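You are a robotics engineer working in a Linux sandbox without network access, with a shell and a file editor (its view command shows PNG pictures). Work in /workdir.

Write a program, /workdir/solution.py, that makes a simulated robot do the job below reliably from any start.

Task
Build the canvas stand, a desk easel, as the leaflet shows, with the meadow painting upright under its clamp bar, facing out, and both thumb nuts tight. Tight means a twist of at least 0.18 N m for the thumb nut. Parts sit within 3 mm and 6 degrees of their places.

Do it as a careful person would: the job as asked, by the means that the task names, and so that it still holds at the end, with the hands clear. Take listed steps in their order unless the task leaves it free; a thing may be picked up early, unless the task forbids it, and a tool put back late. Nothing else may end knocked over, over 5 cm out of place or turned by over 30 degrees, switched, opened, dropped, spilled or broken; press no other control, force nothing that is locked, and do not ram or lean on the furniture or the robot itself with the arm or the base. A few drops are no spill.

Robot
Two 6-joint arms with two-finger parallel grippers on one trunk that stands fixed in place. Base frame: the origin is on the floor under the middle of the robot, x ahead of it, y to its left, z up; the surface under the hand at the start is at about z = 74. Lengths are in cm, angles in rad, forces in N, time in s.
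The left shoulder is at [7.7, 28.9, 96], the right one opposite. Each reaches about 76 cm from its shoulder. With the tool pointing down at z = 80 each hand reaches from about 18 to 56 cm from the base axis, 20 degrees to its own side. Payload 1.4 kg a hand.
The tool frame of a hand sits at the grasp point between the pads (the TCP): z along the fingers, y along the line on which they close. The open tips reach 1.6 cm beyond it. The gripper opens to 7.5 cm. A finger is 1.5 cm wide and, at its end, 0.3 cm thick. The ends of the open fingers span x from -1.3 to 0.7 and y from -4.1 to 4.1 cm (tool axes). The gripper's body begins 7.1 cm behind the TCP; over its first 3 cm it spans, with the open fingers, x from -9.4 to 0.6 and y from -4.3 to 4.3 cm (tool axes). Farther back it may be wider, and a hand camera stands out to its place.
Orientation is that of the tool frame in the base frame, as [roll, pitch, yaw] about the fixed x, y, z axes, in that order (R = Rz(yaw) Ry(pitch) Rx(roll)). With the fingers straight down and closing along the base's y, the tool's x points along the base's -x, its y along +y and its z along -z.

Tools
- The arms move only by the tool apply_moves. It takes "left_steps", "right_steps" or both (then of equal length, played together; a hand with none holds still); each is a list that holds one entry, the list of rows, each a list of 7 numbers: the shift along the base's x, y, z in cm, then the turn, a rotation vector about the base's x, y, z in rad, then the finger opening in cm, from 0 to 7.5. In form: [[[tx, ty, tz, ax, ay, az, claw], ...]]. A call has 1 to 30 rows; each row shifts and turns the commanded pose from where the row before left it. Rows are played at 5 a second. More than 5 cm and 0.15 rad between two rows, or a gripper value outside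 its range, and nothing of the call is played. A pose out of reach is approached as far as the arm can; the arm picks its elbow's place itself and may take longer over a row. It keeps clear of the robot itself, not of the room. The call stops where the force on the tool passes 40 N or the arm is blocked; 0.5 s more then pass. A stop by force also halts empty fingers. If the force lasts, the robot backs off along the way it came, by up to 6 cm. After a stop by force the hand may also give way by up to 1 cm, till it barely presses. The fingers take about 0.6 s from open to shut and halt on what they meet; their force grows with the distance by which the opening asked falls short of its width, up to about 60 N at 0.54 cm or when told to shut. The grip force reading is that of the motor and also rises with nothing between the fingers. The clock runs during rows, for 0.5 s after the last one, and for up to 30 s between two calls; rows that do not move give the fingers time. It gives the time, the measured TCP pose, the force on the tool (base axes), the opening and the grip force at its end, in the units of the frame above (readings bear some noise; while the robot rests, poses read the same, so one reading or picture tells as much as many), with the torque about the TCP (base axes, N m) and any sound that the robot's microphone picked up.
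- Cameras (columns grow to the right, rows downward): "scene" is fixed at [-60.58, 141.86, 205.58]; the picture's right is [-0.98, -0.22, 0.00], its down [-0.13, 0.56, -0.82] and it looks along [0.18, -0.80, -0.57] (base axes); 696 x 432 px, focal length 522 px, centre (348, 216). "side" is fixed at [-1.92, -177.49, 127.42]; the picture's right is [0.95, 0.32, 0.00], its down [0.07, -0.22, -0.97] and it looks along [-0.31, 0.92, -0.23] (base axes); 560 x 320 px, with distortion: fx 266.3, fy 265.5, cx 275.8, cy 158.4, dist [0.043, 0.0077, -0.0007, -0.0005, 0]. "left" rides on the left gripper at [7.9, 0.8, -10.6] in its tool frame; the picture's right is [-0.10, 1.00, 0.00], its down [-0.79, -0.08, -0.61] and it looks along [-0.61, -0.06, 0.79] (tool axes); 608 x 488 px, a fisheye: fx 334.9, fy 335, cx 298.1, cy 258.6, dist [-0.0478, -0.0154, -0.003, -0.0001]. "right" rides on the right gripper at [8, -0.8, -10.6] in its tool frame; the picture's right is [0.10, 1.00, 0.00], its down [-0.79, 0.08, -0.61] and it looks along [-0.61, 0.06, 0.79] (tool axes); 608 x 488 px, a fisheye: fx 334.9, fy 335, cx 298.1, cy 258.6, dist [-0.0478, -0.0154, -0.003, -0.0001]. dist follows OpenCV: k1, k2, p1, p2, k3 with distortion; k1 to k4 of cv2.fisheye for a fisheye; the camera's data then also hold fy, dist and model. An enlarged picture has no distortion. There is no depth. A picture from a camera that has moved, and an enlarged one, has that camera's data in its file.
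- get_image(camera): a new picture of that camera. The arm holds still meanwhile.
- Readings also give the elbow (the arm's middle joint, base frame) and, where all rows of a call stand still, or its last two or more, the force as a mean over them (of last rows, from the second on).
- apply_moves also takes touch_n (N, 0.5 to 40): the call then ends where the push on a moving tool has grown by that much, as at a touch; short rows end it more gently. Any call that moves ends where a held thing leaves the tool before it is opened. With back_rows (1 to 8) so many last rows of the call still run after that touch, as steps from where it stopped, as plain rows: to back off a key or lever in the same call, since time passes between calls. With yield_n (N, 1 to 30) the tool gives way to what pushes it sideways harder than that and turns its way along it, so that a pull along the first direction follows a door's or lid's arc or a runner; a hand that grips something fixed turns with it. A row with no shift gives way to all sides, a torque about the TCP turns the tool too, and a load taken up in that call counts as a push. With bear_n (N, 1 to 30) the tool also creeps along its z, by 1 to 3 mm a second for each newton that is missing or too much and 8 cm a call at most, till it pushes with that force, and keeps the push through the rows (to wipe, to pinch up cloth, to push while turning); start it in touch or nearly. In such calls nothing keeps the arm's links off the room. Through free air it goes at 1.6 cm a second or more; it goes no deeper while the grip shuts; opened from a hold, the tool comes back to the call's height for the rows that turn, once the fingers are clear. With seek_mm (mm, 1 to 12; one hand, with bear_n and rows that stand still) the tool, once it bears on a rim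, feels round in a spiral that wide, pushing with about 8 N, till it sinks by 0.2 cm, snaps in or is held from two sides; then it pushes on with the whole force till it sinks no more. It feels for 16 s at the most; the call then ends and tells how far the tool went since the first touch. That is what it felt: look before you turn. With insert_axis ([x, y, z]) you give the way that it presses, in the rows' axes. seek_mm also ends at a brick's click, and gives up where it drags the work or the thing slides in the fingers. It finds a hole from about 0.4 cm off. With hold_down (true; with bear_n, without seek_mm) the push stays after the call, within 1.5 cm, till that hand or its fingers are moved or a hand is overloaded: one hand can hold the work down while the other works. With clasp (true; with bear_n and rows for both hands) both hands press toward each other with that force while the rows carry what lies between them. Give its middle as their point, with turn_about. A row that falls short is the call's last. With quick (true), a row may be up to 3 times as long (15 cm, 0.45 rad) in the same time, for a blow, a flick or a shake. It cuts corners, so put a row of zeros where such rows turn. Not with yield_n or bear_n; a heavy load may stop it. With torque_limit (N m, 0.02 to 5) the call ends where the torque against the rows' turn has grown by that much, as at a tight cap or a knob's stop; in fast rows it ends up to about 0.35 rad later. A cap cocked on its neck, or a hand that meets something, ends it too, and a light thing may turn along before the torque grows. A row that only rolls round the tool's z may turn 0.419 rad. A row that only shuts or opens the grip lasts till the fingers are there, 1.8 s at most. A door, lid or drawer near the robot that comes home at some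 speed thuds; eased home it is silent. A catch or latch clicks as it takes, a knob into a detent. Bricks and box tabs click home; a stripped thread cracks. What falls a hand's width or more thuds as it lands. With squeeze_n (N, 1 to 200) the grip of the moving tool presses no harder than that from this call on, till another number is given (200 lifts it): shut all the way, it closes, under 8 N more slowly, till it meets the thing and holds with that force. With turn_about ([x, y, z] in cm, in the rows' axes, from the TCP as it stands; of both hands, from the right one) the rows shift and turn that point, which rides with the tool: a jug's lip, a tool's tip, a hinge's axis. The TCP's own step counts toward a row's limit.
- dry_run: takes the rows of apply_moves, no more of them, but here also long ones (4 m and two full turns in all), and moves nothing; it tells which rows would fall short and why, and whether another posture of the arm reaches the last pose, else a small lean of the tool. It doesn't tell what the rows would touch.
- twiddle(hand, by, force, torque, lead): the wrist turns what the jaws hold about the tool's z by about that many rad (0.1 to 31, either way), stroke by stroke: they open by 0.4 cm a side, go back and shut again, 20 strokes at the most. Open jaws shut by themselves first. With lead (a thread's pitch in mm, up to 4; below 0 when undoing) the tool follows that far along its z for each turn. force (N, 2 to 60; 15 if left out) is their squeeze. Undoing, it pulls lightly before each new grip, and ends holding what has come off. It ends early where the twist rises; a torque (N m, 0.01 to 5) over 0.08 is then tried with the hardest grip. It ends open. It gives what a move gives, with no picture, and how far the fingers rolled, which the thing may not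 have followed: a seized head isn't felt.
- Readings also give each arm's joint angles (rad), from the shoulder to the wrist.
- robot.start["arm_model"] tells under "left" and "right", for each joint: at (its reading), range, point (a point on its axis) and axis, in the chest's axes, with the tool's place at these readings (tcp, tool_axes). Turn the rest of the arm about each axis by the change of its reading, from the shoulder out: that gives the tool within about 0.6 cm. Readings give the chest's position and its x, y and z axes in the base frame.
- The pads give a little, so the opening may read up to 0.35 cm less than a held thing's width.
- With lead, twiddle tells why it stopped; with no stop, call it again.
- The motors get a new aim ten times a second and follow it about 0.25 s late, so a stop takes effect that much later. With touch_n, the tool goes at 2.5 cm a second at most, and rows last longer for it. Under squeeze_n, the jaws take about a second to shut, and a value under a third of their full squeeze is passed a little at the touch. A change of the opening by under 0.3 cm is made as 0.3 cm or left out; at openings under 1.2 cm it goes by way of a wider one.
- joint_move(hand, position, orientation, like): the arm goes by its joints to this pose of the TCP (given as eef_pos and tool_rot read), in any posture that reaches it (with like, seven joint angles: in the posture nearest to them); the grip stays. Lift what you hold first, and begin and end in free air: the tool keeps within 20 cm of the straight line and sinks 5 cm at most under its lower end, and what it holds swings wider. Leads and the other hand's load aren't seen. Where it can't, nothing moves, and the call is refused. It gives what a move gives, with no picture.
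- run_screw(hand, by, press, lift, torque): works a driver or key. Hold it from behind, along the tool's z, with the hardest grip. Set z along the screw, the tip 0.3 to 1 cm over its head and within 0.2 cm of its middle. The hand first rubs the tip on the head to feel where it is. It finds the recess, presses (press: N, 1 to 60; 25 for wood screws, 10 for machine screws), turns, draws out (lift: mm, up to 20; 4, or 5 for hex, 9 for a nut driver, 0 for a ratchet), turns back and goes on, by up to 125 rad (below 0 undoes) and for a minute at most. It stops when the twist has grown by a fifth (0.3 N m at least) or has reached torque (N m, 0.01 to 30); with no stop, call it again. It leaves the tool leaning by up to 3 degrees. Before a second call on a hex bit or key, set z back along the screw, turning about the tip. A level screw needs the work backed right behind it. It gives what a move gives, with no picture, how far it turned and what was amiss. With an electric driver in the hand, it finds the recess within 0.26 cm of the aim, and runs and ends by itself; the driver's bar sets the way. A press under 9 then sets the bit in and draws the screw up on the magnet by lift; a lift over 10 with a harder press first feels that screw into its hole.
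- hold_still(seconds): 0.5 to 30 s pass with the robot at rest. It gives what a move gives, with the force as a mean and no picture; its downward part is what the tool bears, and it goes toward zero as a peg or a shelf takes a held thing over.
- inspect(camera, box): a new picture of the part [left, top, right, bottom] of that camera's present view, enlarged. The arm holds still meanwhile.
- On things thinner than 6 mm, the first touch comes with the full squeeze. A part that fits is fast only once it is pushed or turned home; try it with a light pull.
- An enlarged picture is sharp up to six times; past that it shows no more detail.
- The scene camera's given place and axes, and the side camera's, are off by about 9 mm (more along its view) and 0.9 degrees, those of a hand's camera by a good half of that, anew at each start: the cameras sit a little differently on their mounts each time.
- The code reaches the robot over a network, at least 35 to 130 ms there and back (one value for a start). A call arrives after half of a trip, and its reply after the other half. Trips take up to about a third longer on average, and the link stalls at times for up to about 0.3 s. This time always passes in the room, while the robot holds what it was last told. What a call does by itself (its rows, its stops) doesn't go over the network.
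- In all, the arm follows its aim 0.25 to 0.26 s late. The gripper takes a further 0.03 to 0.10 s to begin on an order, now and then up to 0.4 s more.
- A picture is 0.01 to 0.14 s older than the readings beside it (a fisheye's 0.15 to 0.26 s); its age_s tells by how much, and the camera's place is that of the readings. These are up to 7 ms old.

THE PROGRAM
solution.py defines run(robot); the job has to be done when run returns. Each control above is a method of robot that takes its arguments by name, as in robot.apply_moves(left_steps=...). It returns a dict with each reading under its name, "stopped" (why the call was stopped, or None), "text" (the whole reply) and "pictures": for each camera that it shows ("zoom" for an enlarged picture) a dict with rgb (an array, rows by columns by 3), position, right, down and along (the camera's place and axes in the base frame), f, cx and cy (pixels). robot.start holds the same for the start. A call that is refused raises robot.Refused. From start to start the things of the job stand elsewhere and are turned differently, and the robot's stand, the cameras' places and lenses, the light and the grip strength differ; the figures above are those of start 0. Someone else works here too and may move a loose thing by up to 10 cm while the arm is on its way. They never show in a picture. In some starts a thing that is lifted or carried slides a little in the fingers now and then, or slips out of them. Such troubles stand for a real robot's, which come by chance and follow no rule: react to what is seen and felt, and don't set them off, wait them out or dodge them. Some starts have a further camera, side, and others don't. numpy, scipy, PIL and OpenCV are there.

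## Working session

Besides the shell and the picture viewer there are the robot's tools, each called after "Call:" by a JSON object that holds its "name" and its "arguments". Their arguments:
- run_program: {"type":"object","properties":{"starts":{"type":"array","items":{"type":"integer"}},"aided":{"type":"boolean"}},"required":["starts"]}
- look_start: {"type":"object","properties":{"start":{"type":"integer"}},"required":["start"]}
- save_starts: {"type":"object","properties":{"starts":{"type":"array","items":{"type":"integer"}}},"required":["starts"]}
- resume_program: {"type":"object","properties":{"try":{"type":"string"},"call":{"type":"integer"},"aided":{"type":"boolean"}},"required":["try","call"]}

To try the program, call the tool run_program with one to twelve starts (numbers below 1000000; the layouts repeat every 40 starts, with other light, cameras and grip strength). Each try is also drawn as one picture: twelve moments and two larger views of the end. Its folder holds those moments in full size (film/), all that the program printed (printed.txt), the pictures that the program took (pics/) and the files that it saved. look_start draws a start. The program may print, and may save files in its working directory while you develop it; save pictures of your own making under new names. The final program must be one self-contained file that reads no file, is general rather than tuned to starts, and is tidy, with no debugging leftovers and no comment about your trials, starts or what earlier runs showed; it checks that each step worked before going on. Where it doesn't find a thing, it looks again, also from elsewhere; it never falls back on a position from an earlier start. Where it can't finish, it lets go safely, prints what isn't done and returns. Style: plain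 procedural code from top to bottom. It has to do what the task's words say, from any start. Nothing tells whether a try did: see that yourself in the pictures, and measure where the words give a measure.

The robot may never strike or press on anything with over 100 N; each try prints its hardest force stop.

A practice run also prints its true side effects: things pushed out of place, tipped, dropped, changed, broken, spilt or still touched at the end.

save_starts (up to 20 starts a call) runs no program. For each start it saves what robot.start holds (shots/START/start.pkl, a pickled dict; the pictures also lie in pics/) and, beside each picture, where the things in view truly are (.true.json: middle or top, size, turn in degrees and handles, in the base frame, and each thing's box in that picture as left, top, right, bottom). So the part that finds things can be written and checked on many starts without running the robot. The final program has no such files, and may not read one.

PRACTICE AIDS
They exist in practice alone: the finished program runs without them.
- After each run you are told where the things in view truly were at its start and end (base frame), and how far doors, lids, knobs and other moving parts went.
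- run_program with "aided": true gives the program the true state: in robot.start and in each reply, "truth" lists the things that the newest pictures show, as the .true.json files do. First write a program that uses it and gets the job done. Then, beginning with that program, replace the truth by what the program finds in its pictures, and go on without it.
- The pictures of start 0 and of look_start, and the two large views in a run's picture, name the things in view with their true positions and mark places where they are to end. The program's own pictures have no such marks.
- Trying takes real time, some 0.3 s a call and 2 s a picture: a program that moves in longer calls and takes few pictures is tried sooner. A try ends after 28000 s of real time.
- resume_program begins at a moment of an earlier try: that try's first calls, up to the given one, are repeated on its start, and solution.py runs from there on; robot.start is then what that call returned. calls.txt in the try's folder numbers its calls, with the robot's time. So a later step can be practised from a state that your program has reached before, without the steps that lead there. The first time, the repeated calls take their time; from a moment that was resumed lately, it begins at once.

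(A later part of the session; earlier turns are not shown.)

```bash
cd /workdir; cat src/8c_screw.py; cat src/9_main.py
```

```text
# ------------------------------------------------------------------------------------ the thumb nuts

NUT_GRIP = at(z=1.1 + PAD[2]) @ turn(0, PI)
NUT_WIDTH = 2.6
LEAD = 0.1 / (2 * PI)  # how far a nut sinks for each rad
TIGHT = 0.3  # N m as read at the wrist; the task's 0.18 with room for the joints' friction


def round_nut(hand, name, angles):
    """Tool poses with the fingers round a nut, at angles about its stud."""
    place = where(name)[:3, 3]
    return aimed(place, seat_now(name)[:3, 2], S.arm[hand].root[:3, 3] - place) @ turn(2, angles) @ NUT_GRIP


def stroke_range(hand, name):
    """First and last angle of the longest stroke that a hand can give a nut."""
    angles = np.arange(2.2, -2.25, -0.1)
    poses = round_nut(hand, name, angles)
    stations = np.stack([poses @ at(z=height_of(name)), poses, poses @ at(z=-2.5)])
    free = np.isfinite(path_cost(hand, stations, NUT_WIDTH + PLAY, layout(name, "head rail", *UPRIGHTS), 0.5))
    runs = np.split(angles, np.nonzero(~free)[0])
    longest = max(runs, key=len)[1:]
    return longest[[0, -1]] if len(longest) > 6 else np.zeros(2)


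def swing(hand, name, angle, pace, **options):
    """Turn the hand about a nut's stud to an angle; turning clockwise, it takes the nut down the thread."""
    x = (inv(round_nut(hand, name, 0.0) @ inv(NUT_GRIP)) @ where(hand))[:2, 0]
    now = np.arctan2(x[1], x[0])
    angles = np.linspace(now, angle, int(abs(angle - now) / 0.1) + 2)
    drop = np.clip(LEAD * (now - angles), 0, max(height_of(name), 0))
    joints = reach(hand, round_nut(hand, name, angles) @ at(z=drop))[0]
    joints += np.linspace(1, 0, len(joints))[:, None] * (true_joints(hand) - joints[0])
    S.things[name].pose = S.things[name].pose @ at(z=-drop[-1])
    return follow(hand, joints[1:], pace, **options)


def tighten(hand, name, first):
    """Turn a nut on in small steps until the twist is high enough.  Returns the twist, or 0 if it stays loose."""
    twists = [0.0] * 5
    for angle in first - 0.05 * np.arange(1, 12):
        swing(hand, name, angle, 0.3)
        twists.append(dot(np.array(S.reply[hand + "_wrist_torque"]), seat_now(name)[:3, 2]))
        if np.mean(twists[-2:]) > TIGHT or np.mean(twists[-5:]) > 0.85 * TIGHT:
            return max(twists)
    return 0


def screw(name):
    """Run a nut down its stud with a light grip, stroke by stroke, and tighten it with a firm one."""
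    hand = max(HANDS, key=lambda hand: np.ptp(stroke_range(hand, name)))
    (first, last), firm = stroke_range(hand, name), False
    if first == last:
        raise Trouble(f"the {name} cannot be turned where it is")
    set_claw(hand, NUT_WIDTH + PLAY)
    travel(OTHER[hand], HOME[OTHER[hand]])
    travel(hand, reach(hand, round_nut(hand, name, first) @ at(z=-2.5))[0])
    for stroke in range(70):
        if stroke % 4 == 0 or firm:
            loosen(name, spread(0.01, (0.06, 0.06, 0.1)))
            look(hand)
        if apart(where(hand), round_nut(hand, name, first))[0] > 0.16:
            glide(hand, round_nut(hand, name, first), 0.3, tries=2)
        set_claw(hand, 0, 200 if firm else 12)
        if abs(S.arm[hand].opening - NUT_WIDTH) > 0.4:
            break
        twist = tighten(hand, name, first) if firm else 0
        firm = not firm and (swing(hand, name, last, 2, quick=True, torque_limit=0.15) or height_of(name) < 0.02)
        set_claw(hand, NUT_WIDTH + PLAY)
        if twist:
            glide(hand, where(hand) @ at(z=-3), tries=1)
            watch_stand(hand)
            if height_of(name) > 0.4:
                raise Trouble(f"the {name} binds above the head rail")
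            print(f"The {name} is tightened to about {twist:.2f} N m.")
            return
        swing(hand, name, first, 2.5, quick=True)
    set_claw(hand, NUT_WIDTH + PLAY)
    glide(hand, where(hand) @ at(z=-3), tries=1)
    raise Trouble(f"the {name} does not get tight")


# ------------------------------------------------------------------------------------ the job

def begin(robot):
    start = robot.start
    S.robot, S.random, S.things, S.arm, S.last_seen = robot, np.random.default_rng(0), {}, {}, {}
    S.x, S.P = np.zeros(STATE), np.diag(np.r_[ARM_SPREAD, ARM_SPREAD, np.zeros(STATE - 72)] ** 2)
    S.floor = np.stack(grid(np.arange(MAP_CELLS[0]) + 10.0, np.arange(MAP_CELLS[1]) - 75.0, [TABLE_Z]), -1)
    S.handled, S.tumbled, S.shunned, S.site, S.setbacks = set(), set(), {hand: [] for hand in HANDS}, None, 0
    S.grey_votes = np.zeros(len(S.floor))
    for hand in HANDS:
        lens, joints = start["pictures"][hand], read_joints(start, hand)
        root = at(*start["chest position"]) @ at(6, 30 * SIDE[hand])
        mount = inv(arm_frames(root, joints)[-1]) @ aimed(lens["position"], lens["along"], lens["right"])
        S.arm[hand] = SimpleNamespace(root=root, mount=mount, joints=joints, grey=None, claw=7.5, hold=0.0)
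    note(start)


def back_out():
    """Draw both hands away from whatever they are close to."""
    for hand in HANDS:
        if travel_gap(hand, true_joints(hand)[None], layout())[0] < 1.5:
            ways = np.array([backed(where(hand), 4), at(z=4) @ where(hand), where(hand) @ at(z=-4)])
            joints, room = reach(hand, ways)
            with suppress(Trouble):
                straight(hand, ways[np.argmax(travel_gap(hand, joints, layout()) - 9 * (room < 0))], 0.3)


def persist(step, *arguments):
    """Do a step; after a setback back out and do it anew."""
    for S.setbacks in range(7):
        try:
            return step(*arguments)
        except Trouble as trouble:
            print(f"Setback: {trouble}.")
            back_out()
    raise Trouble("there were too many setbacks")


def build(name):
    find("base")
    if not (on_stand(name) and confirm(name)):
        mount(name)
    if name in NUTS:
        screw(name)


def run(robot):
    begin(robot)
    done = []
    try:
        survey()
        for step in (place_base, gather, clear_site):
            persist(step)
        for name in SEATS:
            persist(build, name)
            done.append(name)
    except (Trouble, robot.Refused) as trouble:
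        print(f"Giving up: {trouble}.")
    for step, *arguments in [(set_aside, name) for name in SEATS] + [(travel, hand, HOME[hand]) for hand in HANDS]:
        with suppress(Trouble, robot.Refused):
            persist(step, *arguments)
    missing = [name for name in SEATS if name not in done]
    print("Not done: " + ", ".join(missing) + "." if missing else "The stand is built.")
```

```bash
cd /workdir; cat src/8b_mount.py; cat src/7_motion.py
```

```text
# ------------------------------------------------------------------------------------ putting it together

ROCKING = shifted(spread((0.006, 0.009, 0.02), (0.04, 0.02, 0.02)), inv(PIVOT))
SEARCH = [(0, 0), (0, 0), (0, 0.12), (0, -0.12), (0.12, 0), (-0.12, 0)]
UNGUIDED = ("painting", "cup")
LOWEST = {"painting": -0.05, "cup": -0.25, "nut": THREAD - 0.3}  # aims for the parts that are not pressed home


def at_rest(name, lift=0.0):
    """The parent, pose and covariance of a part that has been left on the stand."""
    seat = SEATS[name][0] @ at(z=lift)
    if name in UPRIGHTS:
        return "base", where("base") @ LEANING @ inv(RISE) @ seat, ROCKING
    if name == "painting":  # its foot is at the ledge's lip and it leans on the back rail
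        return "base", where("base") @ seat @ at(0, -0.27, 0.06) @ turn(0, -0.07), spread((0.02, 0.01, 0.01), 0.15)
    return "base", where("base") @ seat, spread(0.01, (0.15, 0.12, 0.05))


def on_stand(name):
    return name in S.things and S.things[name].parent == "base"


def is_home(name):
    """Whether a part that has been left on the stand is where it belongs."""
    off, grace = misfit(name), 0.02 * S.setbacks
    if name == "painting":  # its top has to be clear of where the clamp bar's lip comes down
        top = placed(inv(seat_now(name)) @ where(name), np.array([[-7.8, 0, 13], [7.8, 0, 13]]))
        return abs(off[0, 0]) < 0.17 + grace and off[:, 2].max() < 0.4 and top[:, 1].min() > 0.3 - 3 * grace
    tilt = length(np.cross(where(name)[:3, 2], seat_now(name)[:3, 2]))
    return off[:, 2].max() < (1.3 if name in NUTS else 0.25 + grace) and (name != "cup" or tilt < 0.07)


def confirm(name):
    """Look from several sides whether a part on the stand is home; one that is not made out there counts as lost."""
    loosen(name, slack(name) / 2)
    sightings = 0
    for _ in range(7):
        pic = view(middle_of(name), 20)
        if not on_stand(name):
            return False
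        sightings += bool(pic and (pic.shares.get(name, 0) > GOOD + 0.1 or regain(pic, name, {name: 1})))
        if sightings == 3:
            break
    if not sightings:
        forget(name)
    return sightings > 0 and is_home(name)


def watch_stand(hand):
    """Look at the stand after it may have been shifted."""
    loosen("base", table_spread(where("base"), 0.04, 0.4))
    look(hand)


def seat_now(name, lift=0.0):
    """Where a part has to be at some height over its seat, going by the stand as it really is."""
    base, seat = where("base"), SEATS[name][0] @ at(z=lift)
    height = (inv(RISE) @ seat)[2, 3] + SOCKET_DEPTH
    if name in BARS:
        left, right = (where(upright) @ at(z=height) for upright in UPRIGHTS)
        T = aimed((left + right)[:3, 3] / 2, (base @ seat)[:3, 2], (right - left)[:3, 3])
        return T @ at(z=(inv(T) @ base @ seat)[2, 3])
    if KINDS[name] == "nut":
        return where(name.replace("nut", "upright")) @ at(z=height)
    return base @ seat


def joints_of(name):
    """The points of a part, in its own axes, that have to meet the stand."""
    return np.array([[-6.0, 0, 0], [6, 0, 0]]) if name in BARS + ("painting",) else np.zeros((1, 3))


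def height_of(name):
    return (inv(seat_now(name)) @ where(name))[2, 3]


def misfit(name):
    """How far each joint of a part is off its way to the seat (x, y) and above the seat (z)."""
    height = height_of(name)
    return placed(inv(seat_now(name, height)) @ where(name), joints_of(name)) - joints_of(name) + height * Z


def post_watcher(name, gate, across):
    """Put the free hand's camera where it sees the joints, either across the working hand's line of sight or along it."""
    hand = holder(name)
    watcher, poses = OTHER[hand], np.array([seat_now(name, lift) for lift in (gate + 0.4, gate + 3, gate / 2, 0)])
    points = placed(poses[0], (joints_of(name)[:, None] + [[0, 0, -0.8], [0, 0, -0.1], [0, 0, 0.5]]).reshape(-1, 3))
    busy = reach(hand, tool_for(name, poses))[0]
    set_claw(watcher, 7.5)
    postures, eyes, scores = viewpoints(watcher, points, (17, 34), (-0.1, 0.8), np.vstack([busy, true_joints(hand)]))
    sights, axis = eyes - points.mean(0), poses[0][:3, 2]
    own = unit(np.cross(axis, (tool_for(name, poses[0]) @ S.arm[hand].mount)[:3, 3] - points.mean(0)))
    bearing = np.abs(unit(sights) @ (own if across else np.cross(axis, own)))
    go_to_best(watcher, postures, scores * (0.2 + bearing) / np.sqrt(length(sights)) * S.random.uniform(0.85, 1, len(scores)))


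def watch(name, closely, touched=False):
    """Look at a held part and the stand with both cameras.  Tells whether the watcher made the part out."""
    hand = holder(name)
    loosen(name, slack(name) / (16 if touched else 200))
    if touched:
        S.P[SLOT["base"], SLOT["base"]] += table_spread(where("base"), 0.01, 0.1)
        for part in children("base"):
            put(part, *at_rest(part))
    share = look(OTHER[hand]).shares.get(name, 0)
    look(hand)
    for point in placed(where(name), joints_of(name)) if closely else ():
        look(OTHER[hand], point, 4.5)
    return share > GOOD


def tool_over_seat(name, lift, aside=(0, 0)):
    """The tool pose that holds a part at a height over its seat."""
    T = seat_now(name, lift) @ at(*aside)
    if form_of(name).round:
        T = aimed(T[:3, 3], T[:3, 2], where(name)[:3, 0])
    return tool_for(name, T)


def line_up(name, gate, aside, within):
    """Creep down to just over a gate, correcting on the way; the joints stick and slip, so it takes some goes."""
    hand = holder(name)
    for lift in gate + np.array([0.7, 0.55, 0.45, 0.35, 0.3, 0.25, 0.25]):
        off = misfit(name) - (*aside, 0)
        dbg('   line_up',off.ravel())
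        if length(off[:, :2]).max() < within and off[:, 2].max() < gate + 0.65:
            return
        lift = min(lift, max(off[:, 2].mean() - 0.1, gate + 0.15))
        straight(hand, between(where(hand), tool_over_seat(name, lift, aside), 0.8), 0.3)


def sink(name, lowest, aside):
    """Lower a held part toward a height over its seat until something holds it up; then ease the push.
    Sideways errors are trimmed only while nothing guides the part, so that no force builds up."""
    hand, level, gates, resistance = holder(name), height_of(name), SEATS[name][1], 0
    aim, axis, free = where(hand), seat_now(name)[:3, 2], np.array(S.reply[hand + "_ft_force"])
    while level > lowest:
        if height_of(name) > gates[0] - 0.1 or name == "painting":
            aim = between(aim, tool_for(name, where(name) @ at(z=level - height_of(name))), 0.6)
        ahead = max([gate for gate in gates if gate < level + 0.7] + [0])
        stride = np.clip(level - ahead - 0.35, 0.4, np.interp(resistance, (0.35, 0.7), (1 if name in UPRIGHTS else 3, 0.4)))
        level, start = max(level - stride, lowest), aim
        aim = tool_over_seat(name, level, (0, -0.4) if name == "painting" and level < 0.35 else aside)
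        if straight(hand, aim, 0.15 * stride + 0.05, start, touch_n=14):
            return
        lag, push = height_of(name) - level, dot(S.reply[hand + "_ft_force"] - free, axis)
        dbg('   sink',round(level,2),'lag',round(lag,2),'push',round(push,1),misfit(name).ravel(),S.reply[hand + "_ft_force"])
        resistance = lag + 0.08 * push
        if resistance > 0.95:
            break
    straight(hand, between(aim, where(hand), 0.8), start=aim)


def retake(name, use):
    """Close the fingers on a part that is on the stand, with a grip that suits its use."""
    grips, wanted = GRIPS[KINDS[name]], wanted_grips(name, use)
    _, hand, k = min((cost, hand, k) for hand in HANDS for k, cost in enumerate(wanted[hand] + grips.cost))
    twin = use(hand, grips)[:, k].argmin()
    close_on(hand, name, twin, k)
    retwin(name, inv(form_of(name).twins[twin]))


def present(name, use):
    """Fetch a part and hold it above its seat, or take hold of it again if it is on the stand but not home."""
    astray = on_stand(name)
    if astray:
        retake(name, use)
    if astray and name == "cup":  # it is tilted in the fingers, which only the table puts right
        draw_off(name)
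        set_aside(name)
    if not (astray and holder(name)):
        fetch(name, use)
        hand = holder(name)
        retwin(name, inv(form_of(name).twins[use(hand, present_grip(name)).argmin()]))
        travel(hand, reach(hand, tool_for(name, where("base") @ SEATS[name][0] @ seat_path(name)[-1]))[0])
    for part in children("base"):
        put(part, *at_rest(part))
    look(holder(name))


def approach(name, gate, aside, again):
    """Hold a part over a gate, see from two bearings where it is, and line it up."""
    hand, tight = holder(name), name in ("head rail", *NUTS)
    post_watcher(name, gate, across=False)
    look(OTHER[hand])
    if glide(hand, tool_over_seat(name, gate + 1.1, aside), 0.3, tries=1) > 1.5:
        raise Trouble(f"the {name} cannot be held over its place")
    watch(name, tight or again, again)
    for _ in range(3):
        post_watcher(name, gate, across=True)
        if watch(name, tight or again):
            break
    line_up(name, gate, aside, 0.08 if tight else 0.14)


def gate_ahead(name):
    """The height of the closer fit that a held part has to be lined up with next; 0 if there is none."""
    off, gates = misfit(name), SEATS[name][1]
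    if off[:, 2].max() > gates[0] or length(off[:, :2]).max() > 0.8 or name in UNGUIDED:
        return gates[0]
    return max([gate for gate in gates if abs(gate - off[:, 2].max()) < 0.5] + [0])


def insert(name):
    """Lower a held part toward its seat, trying again a little aside where it catches.
    Tells whether it got there or wedged on the last stretch, where letting go will free it."""
    hand, gate, tried = holder(name), gate_ahead(name), []
    while len(tried) < (3 if name == "cup" else 14) and tried.count(gate) < len(SEARCH):
        aside = SEARCH[tried.count(gate)] if gate else (0, 0)
        if gate:
            approach(name, gate, aside, bool(tried))
        else:
            if not tried:
                post_watcher(name, height_of(name), across=True)
            glide(hand, tool_over_seat(name, height_of(name) + 0.2), 0.2, tries=1)
        tried.append(gate)
        sink(name, LOWEST.get(KINDS[name], -0.5), aside)
        if name == "cup" and height_of(name) < 0.15:  # the arm tells this better than a look at its mirroring wall
            return True
        watch(name, name in ("head rail", "cup"), True)
        off, grace = misfit(name), 0.03 * tried.count(gate)
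        dbg('   after sink',off.ravel())
        if off[:, 2].max() < (0.95 if name in NUTS else 0.24 + grace) and abs(off[0, 0]) < (0.1 + grace if name == "painting" else 0.6):
            return True
        if off[:, 2].max() < min(SEATS[name][1][-1] - 1.2, 2.5) and length(off[:, :2]).max() < 1.5:
            return False
        gate = gate_ahead(name)
    raise Trouble(f"the {name} does not go onto its place")


def draw_off(name):
    """Take a held part back up the way it came; tells whether it came free."""
    hand, entry = holder(name), SEATS[name][1][0]
    with suppress(Trouble):
        glide(hand, at(*max(entry + 2 - misfit(name)[:, 2].min(), 0) * seat_now(name)[:3, 2]) @ where(hand), 0.3, tries=1)
        watch(name, False, True)
    return holder(name) and misfit(name)[:, 2].min() > entry - 0.2


def lean_back(name):
    """Push the painting's top back with loose fingers, so that it lies flat on the back rail, its foot at the lip."""
    hand = holder(name)
    set_claw(hand, S.arm[hand].hold + 0.5)
    for beyond in (0.65, 0):
        straight(hand, tool_for(name, at_rest(name)[1] @ at(y=beyond)), 0.15)


def mount(name):
    """Put a part on its seat and see that it stays there."""
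    def use(hand, grips):
        return seat_cost(hand, name, where("base"), layout(name), grips)

    present(name, use)
    try:
        seated = insert(name)
    except Trouble:
        if holder(name):
            S.shunned[holder(name)].append(reach(holder(name), tool_over_seat(name, 0))[0])
        if holder(name) and draw_off(name):
            change_grip(name, use)
            raise
        seated = False
    if holder(name):
        left = 0 if seated else height_of(name) / 2  # it may or may not slide the rest of its way
        if name == "painting":
            lean_back(name)
        parent, T, covariance = at_rest(name, THREAD if name in NUTS else left)
        seated &= let_go(name, parent, T, covariance + spread(0, (0, 0, left))).shares.get(name, 0) > GOOD
    else:
        back_out()
        put(name, *at_rest(name, THREAD * (name in NUTS)))
    if (name in UNGUIDED or not seated) and not confirm(name):
        raise Trouble(f"the {name} is not on its place")
# ------------------------------------------------------------------------------------ moving and looking

def note(reply):
    S.reply = reply
    for hand in HANDS:
        if hand + "_joint angles" in reply:
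            note_joints(hand, read_joints(reply, hand))
            S.arm[hand].opening = reply[hand + "_grip_width"]
    return reply


def check_holds():
    for hand in HANDS:
        for name in children(hand):
            if S.arm[hand].opening < S.arm[hand].hold - 0.6:
                forget(name)
                raise Trouble(f"the {name} left the fingers")


def play(hand, steps, **options):
    """Play rows of shift and turn.  Returns why they were cut short, or None."""
    rows = [[float(v) for v in (*step, S.arm[hand].claw)] for step in steps]
    for first in range(0, len(rows), 30):
        reply = note(S.robot.apply_moves(**{hand + "_steps": [rows[first:first + 30]]}, **options))
        stopped = reply["stopped"] or ("the arm touched something" if "leant on" in reply["text"] else None)
        if stopped and children(hand):
            note(S.robot.hold_still(seconds=0.5))
        check_holds()
        if stopped:
            return stopped
    return None


def follow(hand, path, pace=1.0, **options):
    """Move through true joint waypoints, counted from where the arm is; pace 1 is 3 cm a row."""
    arm, path = S.arm[hand], np.vstack([true_joints(hand), path])
    way = np.vstack([np.linspace(a, b, int(np.abs(b - a).max() / 0.01) + 2) for a, b in zip(path, path[1:])])
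    way += arm.joints - path[0]
    poses = arm_frames(arm.root, way)[-1]
    far, angle = apart(poses[:-1], poses[1:])
    swings = np.abs(np.diff(way, axis=0))
    swings[:, 2] *= np.interp(way[1:, 2], (0.8, 1.4), (3, 1))  # a stretched elbow follows late
    effort = np.r_[0, np.cumsum(np.maximum.reduce([far / 3, angle / 0.1, swings.max(1) / 0.12]))]
    count = int(effort[-1] / pace) + 1
    speeds = np.r_[0.4, 0.7, np.ones(count - 1), 0.6, 0.3] if count > 3 else np.ones(count)
    marks = np.r_[0, np.cumsum(speeds)] / speeds.sum() * effort[-1]
    poses = arm_frames(arm.root, np.stack([np.interp(marks, effort, angles) for angles in way.T], 1))[-1]
    steps = np.hstack([np.diff(poses[:, :3, 3], axis=0), step_of(poses[1:] @ inv(poses[:-1]))[:, :3]])
    return play(hand, np.vstack([steps, np.zeros((1 + (count > 3), 6))]), **options)


def straight(hand, goal, pace=0.5, start=None, **options):
    """One straight move of the tool toward a true pose, reckoned from where it is or from a given start."""
    start = where(hand) if start is None else start
    far, angle = apart(start, goal)
    joints, room = reach(hand, between(start, goal, np.linspace(0, 1, int(max(far, 20 * angle)) + 2)))
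    if room.min() < min(room[0], 0) - 0.06:
        raise Trouble(f"the {hand} hand cannot reach there")
    return follow(hand, joints[1:] - joints[0] + true_joints(hand), pace, **options)


def glide(hand, goal, pace=0.5, within=0.15, tries=3, tip=ZERO):
    """Move straight to a pose and trim what the soft joints leave over; tip is the point that counts."""
    for _ in range(tries):
        stopped = straight(hand, goal, pace)
        far, angle = apart(where(hand) @ at(*tip), goal @ at(*tip))
        if stopped:
            raise Trouble(f"the {hand} hand was stopped: {stopped}")
        if far < within and angle < 0.003 + within / 12:
            break
    return far


def travel(hand, goal, pace=1.0):
    """Go to true joint angles by a free way; the other arm makes room if it has to."""
    other = OTHER[hand]
    for attempt in range(4):
        blocked = mutual_gap(hand, np.linspace(true_joints(hand), goal, 12), true_joints(other)).min() < 5
        crossed = SIDE[hand] * (true_frames(hand, goal)[-1] - where(other))[1, 3] < 0
        if (blocked or crossed or attempt) and not children(other) and np.abs(true_joints(other) - HOME[other]).max() > 0.2:
            way = route(other, HOME[other])
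            if way is not None:
                follow(other, way, 1.3)
        way = route(hand, goal, 2.5 if attempt < 2 else 1.2)
        if way is not None:
            stopped = follow(hand, way, pace if children(hand) else 1.3)
            for name in children(hand):
                loosen(name, slack(name) / 4)
            if np.abs(true_joints(hand) - goal).max() < 0.12:
                return
            if stopped:
                raise Trouble(f"the {hand} hand was stopped: {stopped}")
    raise Trouble(f"no free way was found for the {hand} hand")


def set_claw(hand, opening, squeeze=200):
    S.arm[hand].claw = float(np.clip(opening, 0, 7.5))
    play(hand, np.zeros((1, 6)), squeeze_n=squeeze)


def snap(hand, focus=None, radius=None):
    """A picture from a hand's camera; with a focus, an enlarged one of the ball round that point."""
    if focus is None:
        return prepare(hand, S.robot.get_image(camera=hand)["pictures"][hand])
    lens, seen = S.robot.start["pictures"][hand], placed(inv(camera_chain(hand, S.x)[0]), focus[None])[0]
    half = int(np.clip(lens["f"] * radius / length(seen), 50, 200))
    u, v = np.clip(project(lens, seen), half, np.array(lens["rgb"].shape[1::-1]) - half - 1).astype(int).tolist()
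    return prepare(hand, S.robot.inspect(camera=hand, box=[u - half, v - half, u + half, v + half])["pictures"]["zoom"])


def chart_table(pic):
    """Add what a picture shows of the table top to its map."""
    seen = placed(inv(camera_chain(pic.hand, S.x)[0]), S.floor)
    spots = cell(pic, project(pic.lens, seen))
    shown = (pic.cover[spots] > 100) & (seen[:, 2] > 0) & ~claimed(pic, S.things)[spots]
    S.grey_votes += shown * (pic.odds[0][spots] - 0.6)


def seen_margin(points):
    """How far points lie inside the outline of all that has looked like the table top."""
    top = cv2.morphologyEx((S.grey_votes > 0.1).reshape(MAP_CELLS).astype(np.uint8), cv2.MORPH_OPEN, np.ones((5, 5)))
    patch = cv2.connectedComponents(top)[1].ravel()
    inside = S.floor[np.isin(patch, patch[(patch > 0) & (np.abs(S.floor[:, :2] - (50, 0)) < (12, 45)).all(1)]), :2]
    corners = cv2.convexHull(inside.astype(np.float32))[:, 0]
    inward = unit(np.roll(corners, -1, 0) - corners)[:, ::-1] * (-1, 1)
    return (points[..., :2] @ inward.T - dot(corners, inward)).min(-1)


def table_margin(points):
    """How far points lie inside the table's near edge and its sides, which are fitted to the map."""
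    (x, y, _), fits = S.floor.T, []
    bands = (x < 50) & (np.abs(y) < 45), (np.abs(x - 50) < 15) & (y > 30), (np.abs(x - 50) < 15) & (y < -30)
    for angle in np.arange(-0.08, 0.09, 0.02):
        outward, offsets, score = rotated(turn(2, angle), np.array([[-1.0, 0, 0], [0, 1, 0], [0, -1, 0]])), [], 0
        for way, band in zip(outward, bands):
            order = np.argsort(S.floor[band] @ way)
            inside = np.cumsum(np.clip(S.grey_votes[band][order], -0.6, 1))
            offsets.append(S.floor[band][order[inside.argmax()]] @ way)
            score += inside.max()
        fits.append((score, outward, np.array(offsets)))
    _, outward, offsets = max(fits, key=lambda fit: fit[0])
    return np.minimum((offsets - points @ outward.T).min(-1), seen_margin(points))


MAP_CELLS = (85, 151)
```

```bash
cd /workdir; cat src/5_vision.py
```

```text
# ------------------------------------------------------------------------------------ pictures

GOOD = 0.45  # a thing counts as seen when this share of its outline is found
OPPONENTS = np.array([[0.2, 0.3, 0.1], [1.0, -1.0, 0.0], [0.4, 0.4, -0.8]], np.float32)


def project(lens, points):
    x, y, z = np.moveaxis(points, -1, 0)
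    if lens.get("model") == "fisheye":
        off = np.hypot(x, y) + 1e-9
        angle = np.minimum(np.arctan2(off, z), 1.45)
        gain = angle * np.polyval([*lens["dist"][::-1], 1], angle * angle) / off
    else:
        gain = 1 / np.maximum(z, 1e-3)
    return np.stack([lens["f"] * gain * x + lens["cx"], lens.get("fy", lens["f"]) * gain * y + lens["cy"]], -1) - 0.5


def rays(lens, pixels):
    """Directions, in the camera's axes, of the pixels of a fisheye picture."""
    flat = (pixels + 0.5 - (lens["cx"], lens["cy"])) / lens["f"]
    angle = length(flat)
    for _ in range(8):
        angle = np.minimum(length(flat) / np.polyval([*lens["dist"][::-1], 1], angle * angle), 1.45)
    return np.concatenate([np.sin(angle)[..., None] * unit(flat), np.cos(angle)[..., None]], -1)


def sample(image, pixels):
    u, v = np.moveaxis(pixels.astype(np.float32), -1, 0)
    return cv2.remap(image, u, v, cv2.INTER_LINEAR, borderMode=cv2.BORDER_REPLICATE)


def cell(pic, pixels):
    """Row and column of the pixels, held inside the picture."""
    rows, columns = pic.cover.shape
    return (np.clip(pixels[..., 1] + 0.5, 0, rows - 1).astype(int),
            np.clip(pixels[..., 0] + 0.5, 0, columns - 1).astype(int))


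def robot_cover(lens, camera):
    """For each pixel the distance from which on the robot or the picture's border hides things."""
    rows, columns = lens["rgb"].shape[:2]
    cover = np.full((rows, columns), 1e3, np.float32)
    centres = np.vstack([ball_centres(h, true_joints(h), S.arm[h].opening) for h in HANDS])
    centres, radii = placed(inv(camera), centres), np.tile(BALL_RADII, 2) + 0.3
    spots = project(lens, centres)
    sizes = length(project(lens, centres + radii[:, None] * unit(np.cross(centres, Z + 0.01 * X))) - spots)
    for k in np.argsort(-length(centres)):
        if centres[k, 2] > radii[k] and np.abs(spots[k]).max() < 5000:
            cv2.circle(cover, tuple(spots[k].astype(int)), int(min(sizes[k], 3000)),
                       float(length(centres[k]) - radii[k] / 2), -1)
    cv2.rectangle(cover, (0, 0), (columns - 1, rows - 1), 0, 6)
    if lens.get("model") == "fisheye":
        v, u = np.ogrid[:rows, :columns]
        cover[np.hypot(u - lens["cx"], v - lens["cy"]) > 0.95 * lens["f"]] = 0
    return cover


def table_grey(lens, camera, tones):
    """The commonest colour where the middle of the table must be."""
    x, y = grid(np.arange(38, 62, 0.5), np.arange(-45, 45, 0.5))
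    pixels = project(lens, placed(inv(camera), np.stack([x, y, TABLE_Z + 0 * x], -1)))
    pixels = pixels[(np.abs(pixels - (304, 160)) < (270, 150)).all(1)]
    found = sample(tones, pixels[None])[0]
    found = found[found[:, 0] > np.percentile(found[:, 0], 25)][::3]
    alike = length(found[:, None, 1:] - found[None, :, 1:]) < 0.07
    plain = np.exp(-(found[:, 2] / 0.6) ** 2)
    return np.median(found[alike[np.argmax(alike.sum(1) * plain)]], 0)


def prepare(hand, lens):
    """A picture with all that the searches and fits need of it."""
    arm, camera = S.arm[hand], camera_chain(hand, S.x)[0]
    whole = lens.get("model") == "fisheye"
    zoom = 1.0 if whole else float(np.clip(lens["f"] / 335, 1, 2.5))
    rgb = lens["rgb"].astype(np.float32)
    logs = np.log(cv2.GaussianBlur(rgb, (0, 0), 1.0 * zoom) + 6)
    tones = np.dstack([logs[..., 1], logs[..., 0] - logs[..., 1], logs[..., 1] - logs[..., 2]])
    if arm.grey is None:
        arm.grey = table_grey(lens, camera, tones)
    tones -= arm.grey
    odds = np.stack([np.exp(-0.5 * (((tones - np.float32(mean)) / np.float32(width)) ** 2).sum(-1))
                     for mean, width in COLOURS.values()])
    odds /= odds.sum(0) + 0.004
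    ridge = tones[..., 0] - cv2.GaussianBlur(tones[..., 0], (0, 0), 5 * zoom)
    pale = np.clip(ridge / 0.12, 0, 1) * (odds[0] + odds[CLASSES.index("paper")])
    balance = np.exp([-arm.grey[1], 0, arm.grey[2]]).astype(np.float32)
    return SimpleNamespace(hand=hand, lens=lens, whole=whole, zoom=zoom, cover=robot_cover(lens, camera), grain=None,
                           odds=np.concatenate([odds, pale[None], np.full_like(pale, 0.5)[None]]),
                           image=(cv2.GaussianBlur(rgb, (0, 0), 0.6 * zoom) * balance) @ OPPONENTS.T)


def outline(form, T, pick):
    """For poses T in the camera's axes: which edge samples show, whether on the silhouette, and their
    places and outward directions in the thing's axes."""
    view = unit(inv(T)[:, None, :3, 3] - form.centre[pick])
    first, second = dot(view, form.face[pick]) > 0, dot(view, form.other[pick]) > 0
    pose, k = np.nonzero((first != second) | (first & (form.radius[pick] < 0.2) & (len(T) == 1)))
    rim, view, k = (first != second)[pose, k], view[pose, k], pick[k]
    across = unit(np.cross(form.tangent[k], view))
    across *= np.sign(dot(across, form.out[k]) + 1e-9)[:, None]
    points = form.centre[k] + form.radius[k, None] * np.where(rim[:, None], across, form.out[k])
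    return pose, k, rim, points, across


def contrast(pic, form, T, stride=1):
    """How well each pose lays the thing's silhouette on a patch of its colour, and the samples in view."""
    pose, k, rim, points, across = outline(form, T, np.nonzero(form.colour < len(CLASSES) - 1)[0][::stride])
    pose, k, points, across = pose[rim], k[rim], points[rim], across[rim] * length(form.out[k[rim]])[:, None]
    R = T[pose, :3, :3]
    points, across = (R @ points[..., None])[..., 0] + T[pose, :3, 3], (R @ across[..., None])[..., 0]
    inner, outer = cell(pic, project(pic.lens, points - 0.22 * across)), cell(pic, project(pic.lens, points + 0.45 * across))
    shown = (np.minimum(pic.cover[inner], pic.cover[outer]) > length(points)) & (points[:, 2] > 0)
    colour = form.colour[k]
    value = pic.odds[(colour, *inner)] * (1 - pic.odds[(colour, *outer)]) * (0.6 + 0.4 * pic.odds[(0, *outer)])
    count = np.bincount(pose, shown, len(T))
    return np.bincount(pose, value * shown, len(T)) / (count + 0.3 * (np.bincount(pose, None, len(T)) - count) + 1), count


def sharpness(pic, form, T):
    """How well each pose lays the thing's silhouette along edges of the picture, whatever their colours."""
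    if pic.grain is None:
        across, down = (cv2.Sobel(pic.image, -1, *order) / (pic.image[..., :1] + 15) for order in ((1, 0), (0, 1)))
        grain = np.dstack([dot(across, across), 2 * dot(across, down), dot(down, down)])
        pic.grain = cv2.GaussianBlur(grain / (grain[..., :1] + grain[..., 2:] + 0.05 / pic.zoom ** 2), (0, 0), 1.5 * pic.zoom)
    pose, _, rim, points, across = outline(form, T, np.nonzero(length(form.out) < 1.1)[0])
    pose, points, across = pose[rim], placed(T[pose[rim]], points[rim, None])[:, 0], rotated(T[pose[rim]], across[rim, None])[:, 0]
    pixels = project(pic.lens, points)
    (u, v), spots = unit(project(pic.lens, points + 0.01 * across) - pixels).T, cell(pic, pixels)
    value = dot(pic.grain[spots], np.stack([u * u, u * v, v * v], -1)) * (pic.cover[spots] > length(points))
    return np.bincount(pose, value, len(T)) / (np.bincount(pose, None, len(T)) + 1)


def scenery(x):
    """All solids of the known things, in the world."""
    names = list(S.things)
    return (np.concatenate([chain(n, x)[0] @ form_of(n).poses for n in names]),
            np.concatenate([form_of(n).half - 0.3 * form_of(n).corner[:, None] * (1, 1, 0) for n in names]))


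def hidden(solids, eye, points):
    """Which points lie behind a solid, seen from the eye."""
    poses, half = inv(solids[0]), np.maximum(solids[1][:, None] - 0.06, 0.01)
    start = placed(poses, eye[None])
    way = placed(poses, points) - start + 1e-9
    near, far = (-half - start) / way, (half - start) / way
    enter, leave = np.minimum(near, far).max(-1), np.maximum(near, far).min(-1)
    return ((enter < leave) & (enter < 1) & (leave > 0)).any(0)


def find_edges(pic, name, x, span, solids):
    """Look across each visible edge sample for the edge in the picture, up to span pixels off."""
    form, T, camera = form_of(name), chain(name, x)[0], camera_chain(pic.hand, x)[0]
    pick = np.nonzero((length(form.out) < 1.1) & ((name in KINDS) | (form.colour < len(CLASSES) - 1)))[0]
    _, k, rim, points, across = outline(form, (inv(camera) @ T)[None], pick)
    seen = placed(inv(camera) @ T, points)
    pixels = project(pic.lens, seen)
    shown = (seen[:, 2] > 1) & (length(seen) > 7.5)
    if name in KINDS:
        shown &= pic.cover[cell(pic, pixels)] > length(seen)
        shown[shown] = ~hidden(solids, camera[:3, 3], placed(T, (points + 0.05 * across)[shown]))
    if (shown & rim).sum() < 6:
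        return None
    share = shown[rim].mean()
    k, rim, points, across, seen, pixels = (a[shown] for a in (k, rim, points, across, seen, pixels))
    along = unit(project(pic.lens, seen + 0.01 * rotated(inv(camera) @ T, form.tangent[k])) - pixels)
    normal = along[:, ::-1] * (1, -1)
    normal *= np.sign(dot(normal, project(pic.lens, seen + 0.01 * rotated(inv(camera) @ T, across)) - pixels))[:, None]
    offsets = np.arange(-span - 1, span + 1.1, 0.5)
    track = pixels[:, None] + pic.zoom * offsets[:, None] * normal[:, None]
    profile = sum(sample(pic.image, track + pic.zoom * aside * along[:, None]) for aside in (-1.5, 0, 1.5)) / 3
    slope = length(profile[:, 2:] - profile[:, :-2]) / (profile[..., :1].mean(1) + 15)
    colour, reach = form.colour[k, None], 2 * pic.zoom * normal[:, None]
    agree = pic.odds[(colour, *cell(pic, track - reach))] * (1 - 0.7 * pic.odds[(colour, *cell(pic, track + reach))])
    mirroring = name == "cup" and S.things[name].parent != "table"  # over the base it takes on the wood's colour
    agree = np.where(rim[:, None] & (not mirroring), agree, 0.3)[:, 2:-2]
    peak = (slope[:, 1:-1] >= slope[:, 2:]) & (slope[:, 1:-1] > slope[:, :-2])
    score = peak * np.sqrt(slope[:, 1:-1]) * (0.25 + agree) * np.exp(-(offsets[2:-2] / span) ** 2)
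    best, each = score.argmax(1), np.arange(len(k))
    before, top, after = (slope[each, best + d] for d in range(3))
    offset = offsets[best + 2] + 0.25 * (before - after) / np.minimum(before - 2 * top + after, -1e-9)
    weight = peak[each, best] * np.clip((top - 0.02) / 0.05, 0, 1) * np.where(rim, 1, 0.4)
    return SimpleNamespace(k=k, rim=rim, points=points, normal=normal, weight=weight, agree=agree[each, best],
                           target=pixels + pic.zoom * offset[:, None] * normal, offset=offset, shown=share)


def relative_chain(pic, name, x):
    """A thing's pose in the camera's axes, and its step in its own axes for a change of the state."""
    T, J = chain(name, x)
    camera, K = camera_chain(pic.hand, x)
    return inv(camera) @ T, adjoint(inv(T)) @ (J - K)


def edge_information(pic, name, T, edges, softness):
    """Normal equations of one thing's edge misfits for a step of that thing, blunted by what no picture can tell.
    The leaflet's border is faint against a wall, so it is given little say."""
    pixels = project(pic.lens, placed(T, edges.points))
    slopes = np.stack([dot(project(pic.lens, placed(T, edges.points + 1e-3 * e)) - pixels, edges.normal) / 1e-3
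                       for e in np.eye(3)], 1)
    A, misfit = np.hstack([np.cross(edges.points, slopes), slopes]), dot(edges.target - pixels, edges.normal)
    noise = np.hypot(0.7 * pic.zoom, 0.04 * length(slopes))
    weight = edges.weight / noise ** 2 / (1 + (misfit / (softness * noise)) ** 2) ** 2
    info, pull = A.T @ (A * weight[:, None]), A.T @ (weight * misfit)
    floor = spread(0.04, 1.0) if name == "leaflet" else spread(0.002, 0.02)
    blunt = np.linalg.inv(np.eye(6) + info @ shifted(floor, at(*form_of(name).middle)))
    return blunt @ info, blunt @ pull


def fit(pic, names, x, spans=(7, 5, 3, 2, 2)):
    """Adjust the state so that the things' edges lie on the picture's.  Returns the state, its
    covariance, and for each thing in view the share of its silhouette that was found."""
    P, found = S.P, {}
    for span in spans:
        solids = scenery(x) if S.things else None
        found = {name: find_edges(pic, name, x, span, solids) for name in names}
        found = {name: edges for name, edges in found.items() if edges is not None}
        for softness in (0.8 * span, 0.4 * span + 0.7) if found else ():
            H, info, pull = [], np.zeros((6 * len(found),) * 2), []
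            for k, (name, edges) in enumerate(found.items()):
                T, J = relative_chain(pic, name, x)
                info[6 * k:6 * k + 6, 6 * k:6 * k + 6], b = edge_information(pic, name, T, edges, softness)
                H.append(J)
                pull.append(b)
            H = np.vstack(H)
            gain = S.P @ H.T @ np.linalg.inv(np.eye(len(H)) + info @ H @ S.P @ H.T)
            step = S.x - x + gain @ (np.concatenate(pull) + info @ H @ (x - S.x))
            x = x + step / max(1, np.abs((H @ step).reshape(-1, 6) / (0.1, 0.1, 0.1, 2, 2, 2)).max())
            P = S.P - gain @ info @ H @ S.P
    return x, P, {name: support(edges) for name, edges in found.items()}


def support(edges):
    good = (np.abs(edges.offset) < 1.3) * edges.weight * np.clip(edges.agree / 0.15, 0, 1)
    return good[edges.rim].sum() / (edges.rim.sum() + 2)


def explore(pic, names, P, x):
    """Random search, within the covariance P, for the state that best lays the things on their colours."""
    values, axes = np.linalg.eigh(P)
    root = (axes * np.sqrt(np.maximum(values, 0))).T
    chains = [(form_of(name), *relative_chain(pic, name, x)) for name in names]
    elite = np.zeros((1, STATE))
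    for scale in (1.3, 0.6, 0.3, 0.15, 0.07):
        trials = elite[S.random.integers(len(elite), size=700)] + scale * S.random.normal(size=(700, STATE)) @ root
        trials = np.vstack([elite, trials])
        score = 0
        for form, T, J in chains:
            poses = nudge(trials @ (adjoint(T) @ J).T) @ T if len(names) > 1 else T @ nudge(trials @ J.T)
            score = score + contrast(pic, form, poses, 3 if len(names) > 1 else 1)[0] * np.sqrt(form.reach)
        if len(names) == 1 and (S.things[names[0]].parent != "table" or names[0] == "painting"):
            score = score + 2 * sharpness(pic, form, poses) * np.sqrt(form.reach)
        elite = trials[np.argsort(-score)[:int(2 + 10 * scale)]]
    return x + elite[0]


def doubt(pic, name, P):
    """By how many pixels the thing may be off in the picture."""
    T, J = relative_chain(pic, name, S.x)
    form = form_of(name)
    points = form.skin[::7]
    G = np.concatenate([-skew(points), np.tile(np.eye(3), (len(points), 1, 1))], -1) @ J
    return 335 * np.mean(np.sqrt(dot(G @ P, G).sum(-1)) / length(placed(T, points)))


def shown_share(pic, name):
    """The share of a thing's outline that should show in the picture."""
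    edges = find_edges(pic, name, S.x, 2, scenery(S.x))
    return 0 if edges is None else edges.shown


def track(pic, names):
    """Fit some things together and take over what those with enough support tell."""
    start = S.x
    x, P, shares = fit(pic, names, start)
    if names and sum(shares.values()) < 0.85 * len(names) and np.median([doubt(pic, name, S.P) for name in names]) > 4.5:
        guess = explore(pic, names, S.P, S.x)
        other = fit(pic, names, guess)
        if sum(other[2].values()) > sum(shares.values()) + 0.03 * len(names):
            start, (x, P, shares) = guess, other
    good = [name for name in shares if shares[name] > GOOD]
    if good and len(good) < len(shares):
        x, P, _ = fit(pic, good, start)
    if good:
        commit(x, P)
    for name in good:
        S.things[name].firm = True
    return shares


def slack(name):
    """Covariance of what may have happened to a thing unseen."""
    if S.things[name].parent in HANDS:
        return shifted(spread((0.01, 0.15, 0.01), (0.5, 0.03, 0.5)), inv(S.things[name].pose) @ at(*PAD))
    return spread(0.04, 0.25) if S.things[name].parent == "base" else table_spread(where(name), 0.12, 1.0)


def pooled(shares, sizes):
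    """The support of several things taken as one."""
    return sum(shares.get(name, 0) * size for name, size in sizes.items()) / sum(sizes.values())


def regain(pic, name, sizes):
    """Look for a thing, with what it carries, in a wider range round its place; only a clear find is kept."""
    before, laden = deepcopy((S.x, S.P, S.things)), bool(children(name))
    loosen(name, slack(name) * min(1 + laden * (2 - S.things[name].trust), 5) ** 2)
    shares = track(pic, list(sizes))
    if pooled(shares, sizes) > (0.55 if len(sizes) > 2 else 0.65):
        return shares
    S.x, S.P, S.things = before
    return {}


def absorb(pic):
    """Bring the belief in line with a picture.  Returns the support of each thing that should show."""
    due = {name: find_edges(pic, name, S.x, 2, scenery(S.x)) for name in S.things}
    groups = {name: {part: due[part].rim.sum() for part in [name] + children(name) if due[part]}
              for name in S.things if S.things[name].parent != "base"}
    shares = track(pic, [part for name, group in groups.items() if S.things[name].firm for part in group])
    for name, group in groups.items():
        if group and not S.things[name].firm:
            shares.update(track(pic, list(group)))
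        if name in shares and (S.things[name].parent != OTHER[pic.hand] or (pic.whole and form_of(name).reach > 4)):
            if pooled(shares, group) < GOOD and (due[name].shown > 0.35 or sum(group.values()) > 120):
                shares.update(regain(pic, name, group))
            shares[name] = max(shares.get(name, 0), pooled(shares, group))
    return shares


def claimed(pic, names):
    """Mask of the pixels that these things fill."""
    mask, camera = np.zeros(pic.cover.shape, np.uint8), inv(camera_chain(pic.hand, S.x)[0])
    for name in names:
        form = form_of(name)
        for T, half in zip(camera @ where(name) @ form.poses, form.half):
            cuts = [np.linspace(-h, h, int(h / 4) + 2) for h in half + 0.1]
            for a, b, c in zip(*grid(*(range(len(cut) - 1) for cut in cuts))):
                corners = placed(T, np.stack(grid(cuts[0][a:a + 2], cuts[1][b:b + 2], cuts[2][c:c + 2]), -1))
                if corners[:, 2].min() > 1:
                    cv2.fillConvexPoly(mask, cv2.convexHull(project(pic.lens, corners).astype(np.int32)), 1)
    return mask > 0


def over_table(name, poses):
    """Whether a thing can lie in these poses, going by the map of the table; its edges are easily taken for parts."""
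    margin = seen_margin(placed(poses, form_of(name).middle[None])[..., 0, :])
    return margin > (-15 if name == "leaflet" else -2 if name in S.handled or name == "rest" else 1)


def likeliest(pic, name, lie):
    """Score and pose on the table that best suit a thing which may lie, that way up, anywhere in the picture."""
    form, camera = form_of(name), camera_chain(pic.hand, S.x)[0]
    colour = np.bincount(form.colour[form.colour < len(CLASSES) - 1]).argmax()
    taken = claimed(pic, set(S.things) - {name, *children(name)})
    pixels = np.argwhere((pic.odds[colour] > 0.5) & (pic.cover > 100) & ~taken)[:, ::-1]
    if len(pixels) < 10:
        return 0, None
    count = min(30000, 40 * len(pixels))
    sight = rotated(camera, rays(pic.lens, pixels[S.random.integers(len(pixels), size=count)].astype(float)))
    yaw = S.random.uniform(-PI, PI, count)
    poses = turn(2, yaw / 5 - PI / 2 if name == "leaflet" else yaw) @ lie
    anchors = (form.centre - 0.25 * form.out)[form.colour == colour]
    anchors = anchors[S.random.integers(len(anchors), size=(2, count))]
    anchors = anchors[0] + (anchors[1] - anchors[0]) * S.random.uniform(0, name not in ("cup", "painting"), (count, 1))
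    anchors = placed(poses, anchors[:, None])[:, 0]
    spots = camera[:3, 3] + sight * ((anchors[:, 2] - camera[2, 3]) / np.minimum(sight[:, 2], -1e-3))[:, None] - anchors
    poses = (at(spots[:, 0], spots[:, 1]) @ poses)
    poses = poses[over_table(name, poses)]
    for keep, stride, jitter in ((150, 3, 0), (40, 2, 0.08), (20, 2, 0.04), (10, 1, 0.02), (1, 1, 0.01)):
        if not len(poses):
            return 0, None
        if jitter:
            poses = np.repeat(poses, 1500 // len(poses), 0)
            dx, dy, yaw = jitter * S.random.normal(size=(3, len(poses))) * (np.arange(len(poses)) % 10 > 0)
            middles = at(*placed(poses, form.middle[None])[:, 0].T)
            poses = middles @ at(dx * (2 + form.reach), dy * (2 + form.reach)) @ turn(2, yaw) @ inv(middles) @ poses
        score = contrast(pic, form, inv(camera) @ poses, stride)[0]
        score *= ~taken[cell(pic, project(pic.lens, placed(inv(camera) @ poses, form.middle[None])[:, 0]))]
        order = np.argsort(-score)[:keep]
        poses, score = poses[order], score[order]
    return score[0], poses[0]


def evidence(pic, name, x):
    """By how much a thing's edges that are found in the picture, inner ones too, outweigh those that are not."""
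    edges = find_edges(pic, name, x, 2, scenery(x))
    return np.sum(np.exp(-(edges.offset / 0.9) ** 2) * edges.weight / np.where(edges.rim, 1, 0.4) - 0.4) if edges else -np.inf


def settle(pic, name, guesses):
    """Fit a thing on the table from rough poses, and from their look-alike turns; keep the best if it is good."""
    form, before, fits = form_of(name), (S.x.copy(), S.P.copy(), dict(S.things)), []
    for guess in guesses + [T @ form.flip for T in guesses if form.flip is not None]:
        put(name, "table", guess, table_spread(guess, 0.5, 10))
        x, P, shares = fit(pic, [name], S.x, (9, 7, 5, 3, 3, 2, 2))
        in_view = shown_share(pic, name) > (0.7 if form.reach < 4 else 0.3 * (name in SEATS))
        if shares.get(name, 0) > 0.55 and in_view and over_table(name, chain(name, x)[0]):
            fits.append((evidence(pic, name, x) if len(guesses) > 1 else shares[name], x, P, S.things[name]))
    S.x, S.P, S.things = before
    if fits:
        _, x, P, S.things[name] = max(fits, key=lambda found: found[0])
        S.things[name].firm, S.things[name].trust = True, 0
        commit(x, P)
    return bool(fits)


def discover(pic, name):
    """Search the whole picture for a thing on the table; one that has been handled may lie any way up."""
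    lies = form_of(name).lies if name in S.handled else [at(z=REST_FLOOR * (name == "painting")) @ form_of(name).lies[0]]
    found = settle(pic, name, [T for score, T in (likeliest(pic, name, lie) for lie in lies) if score > 0.25])
    if found and name in S.handled:
        S.tumbled.add(name)
    return found
```

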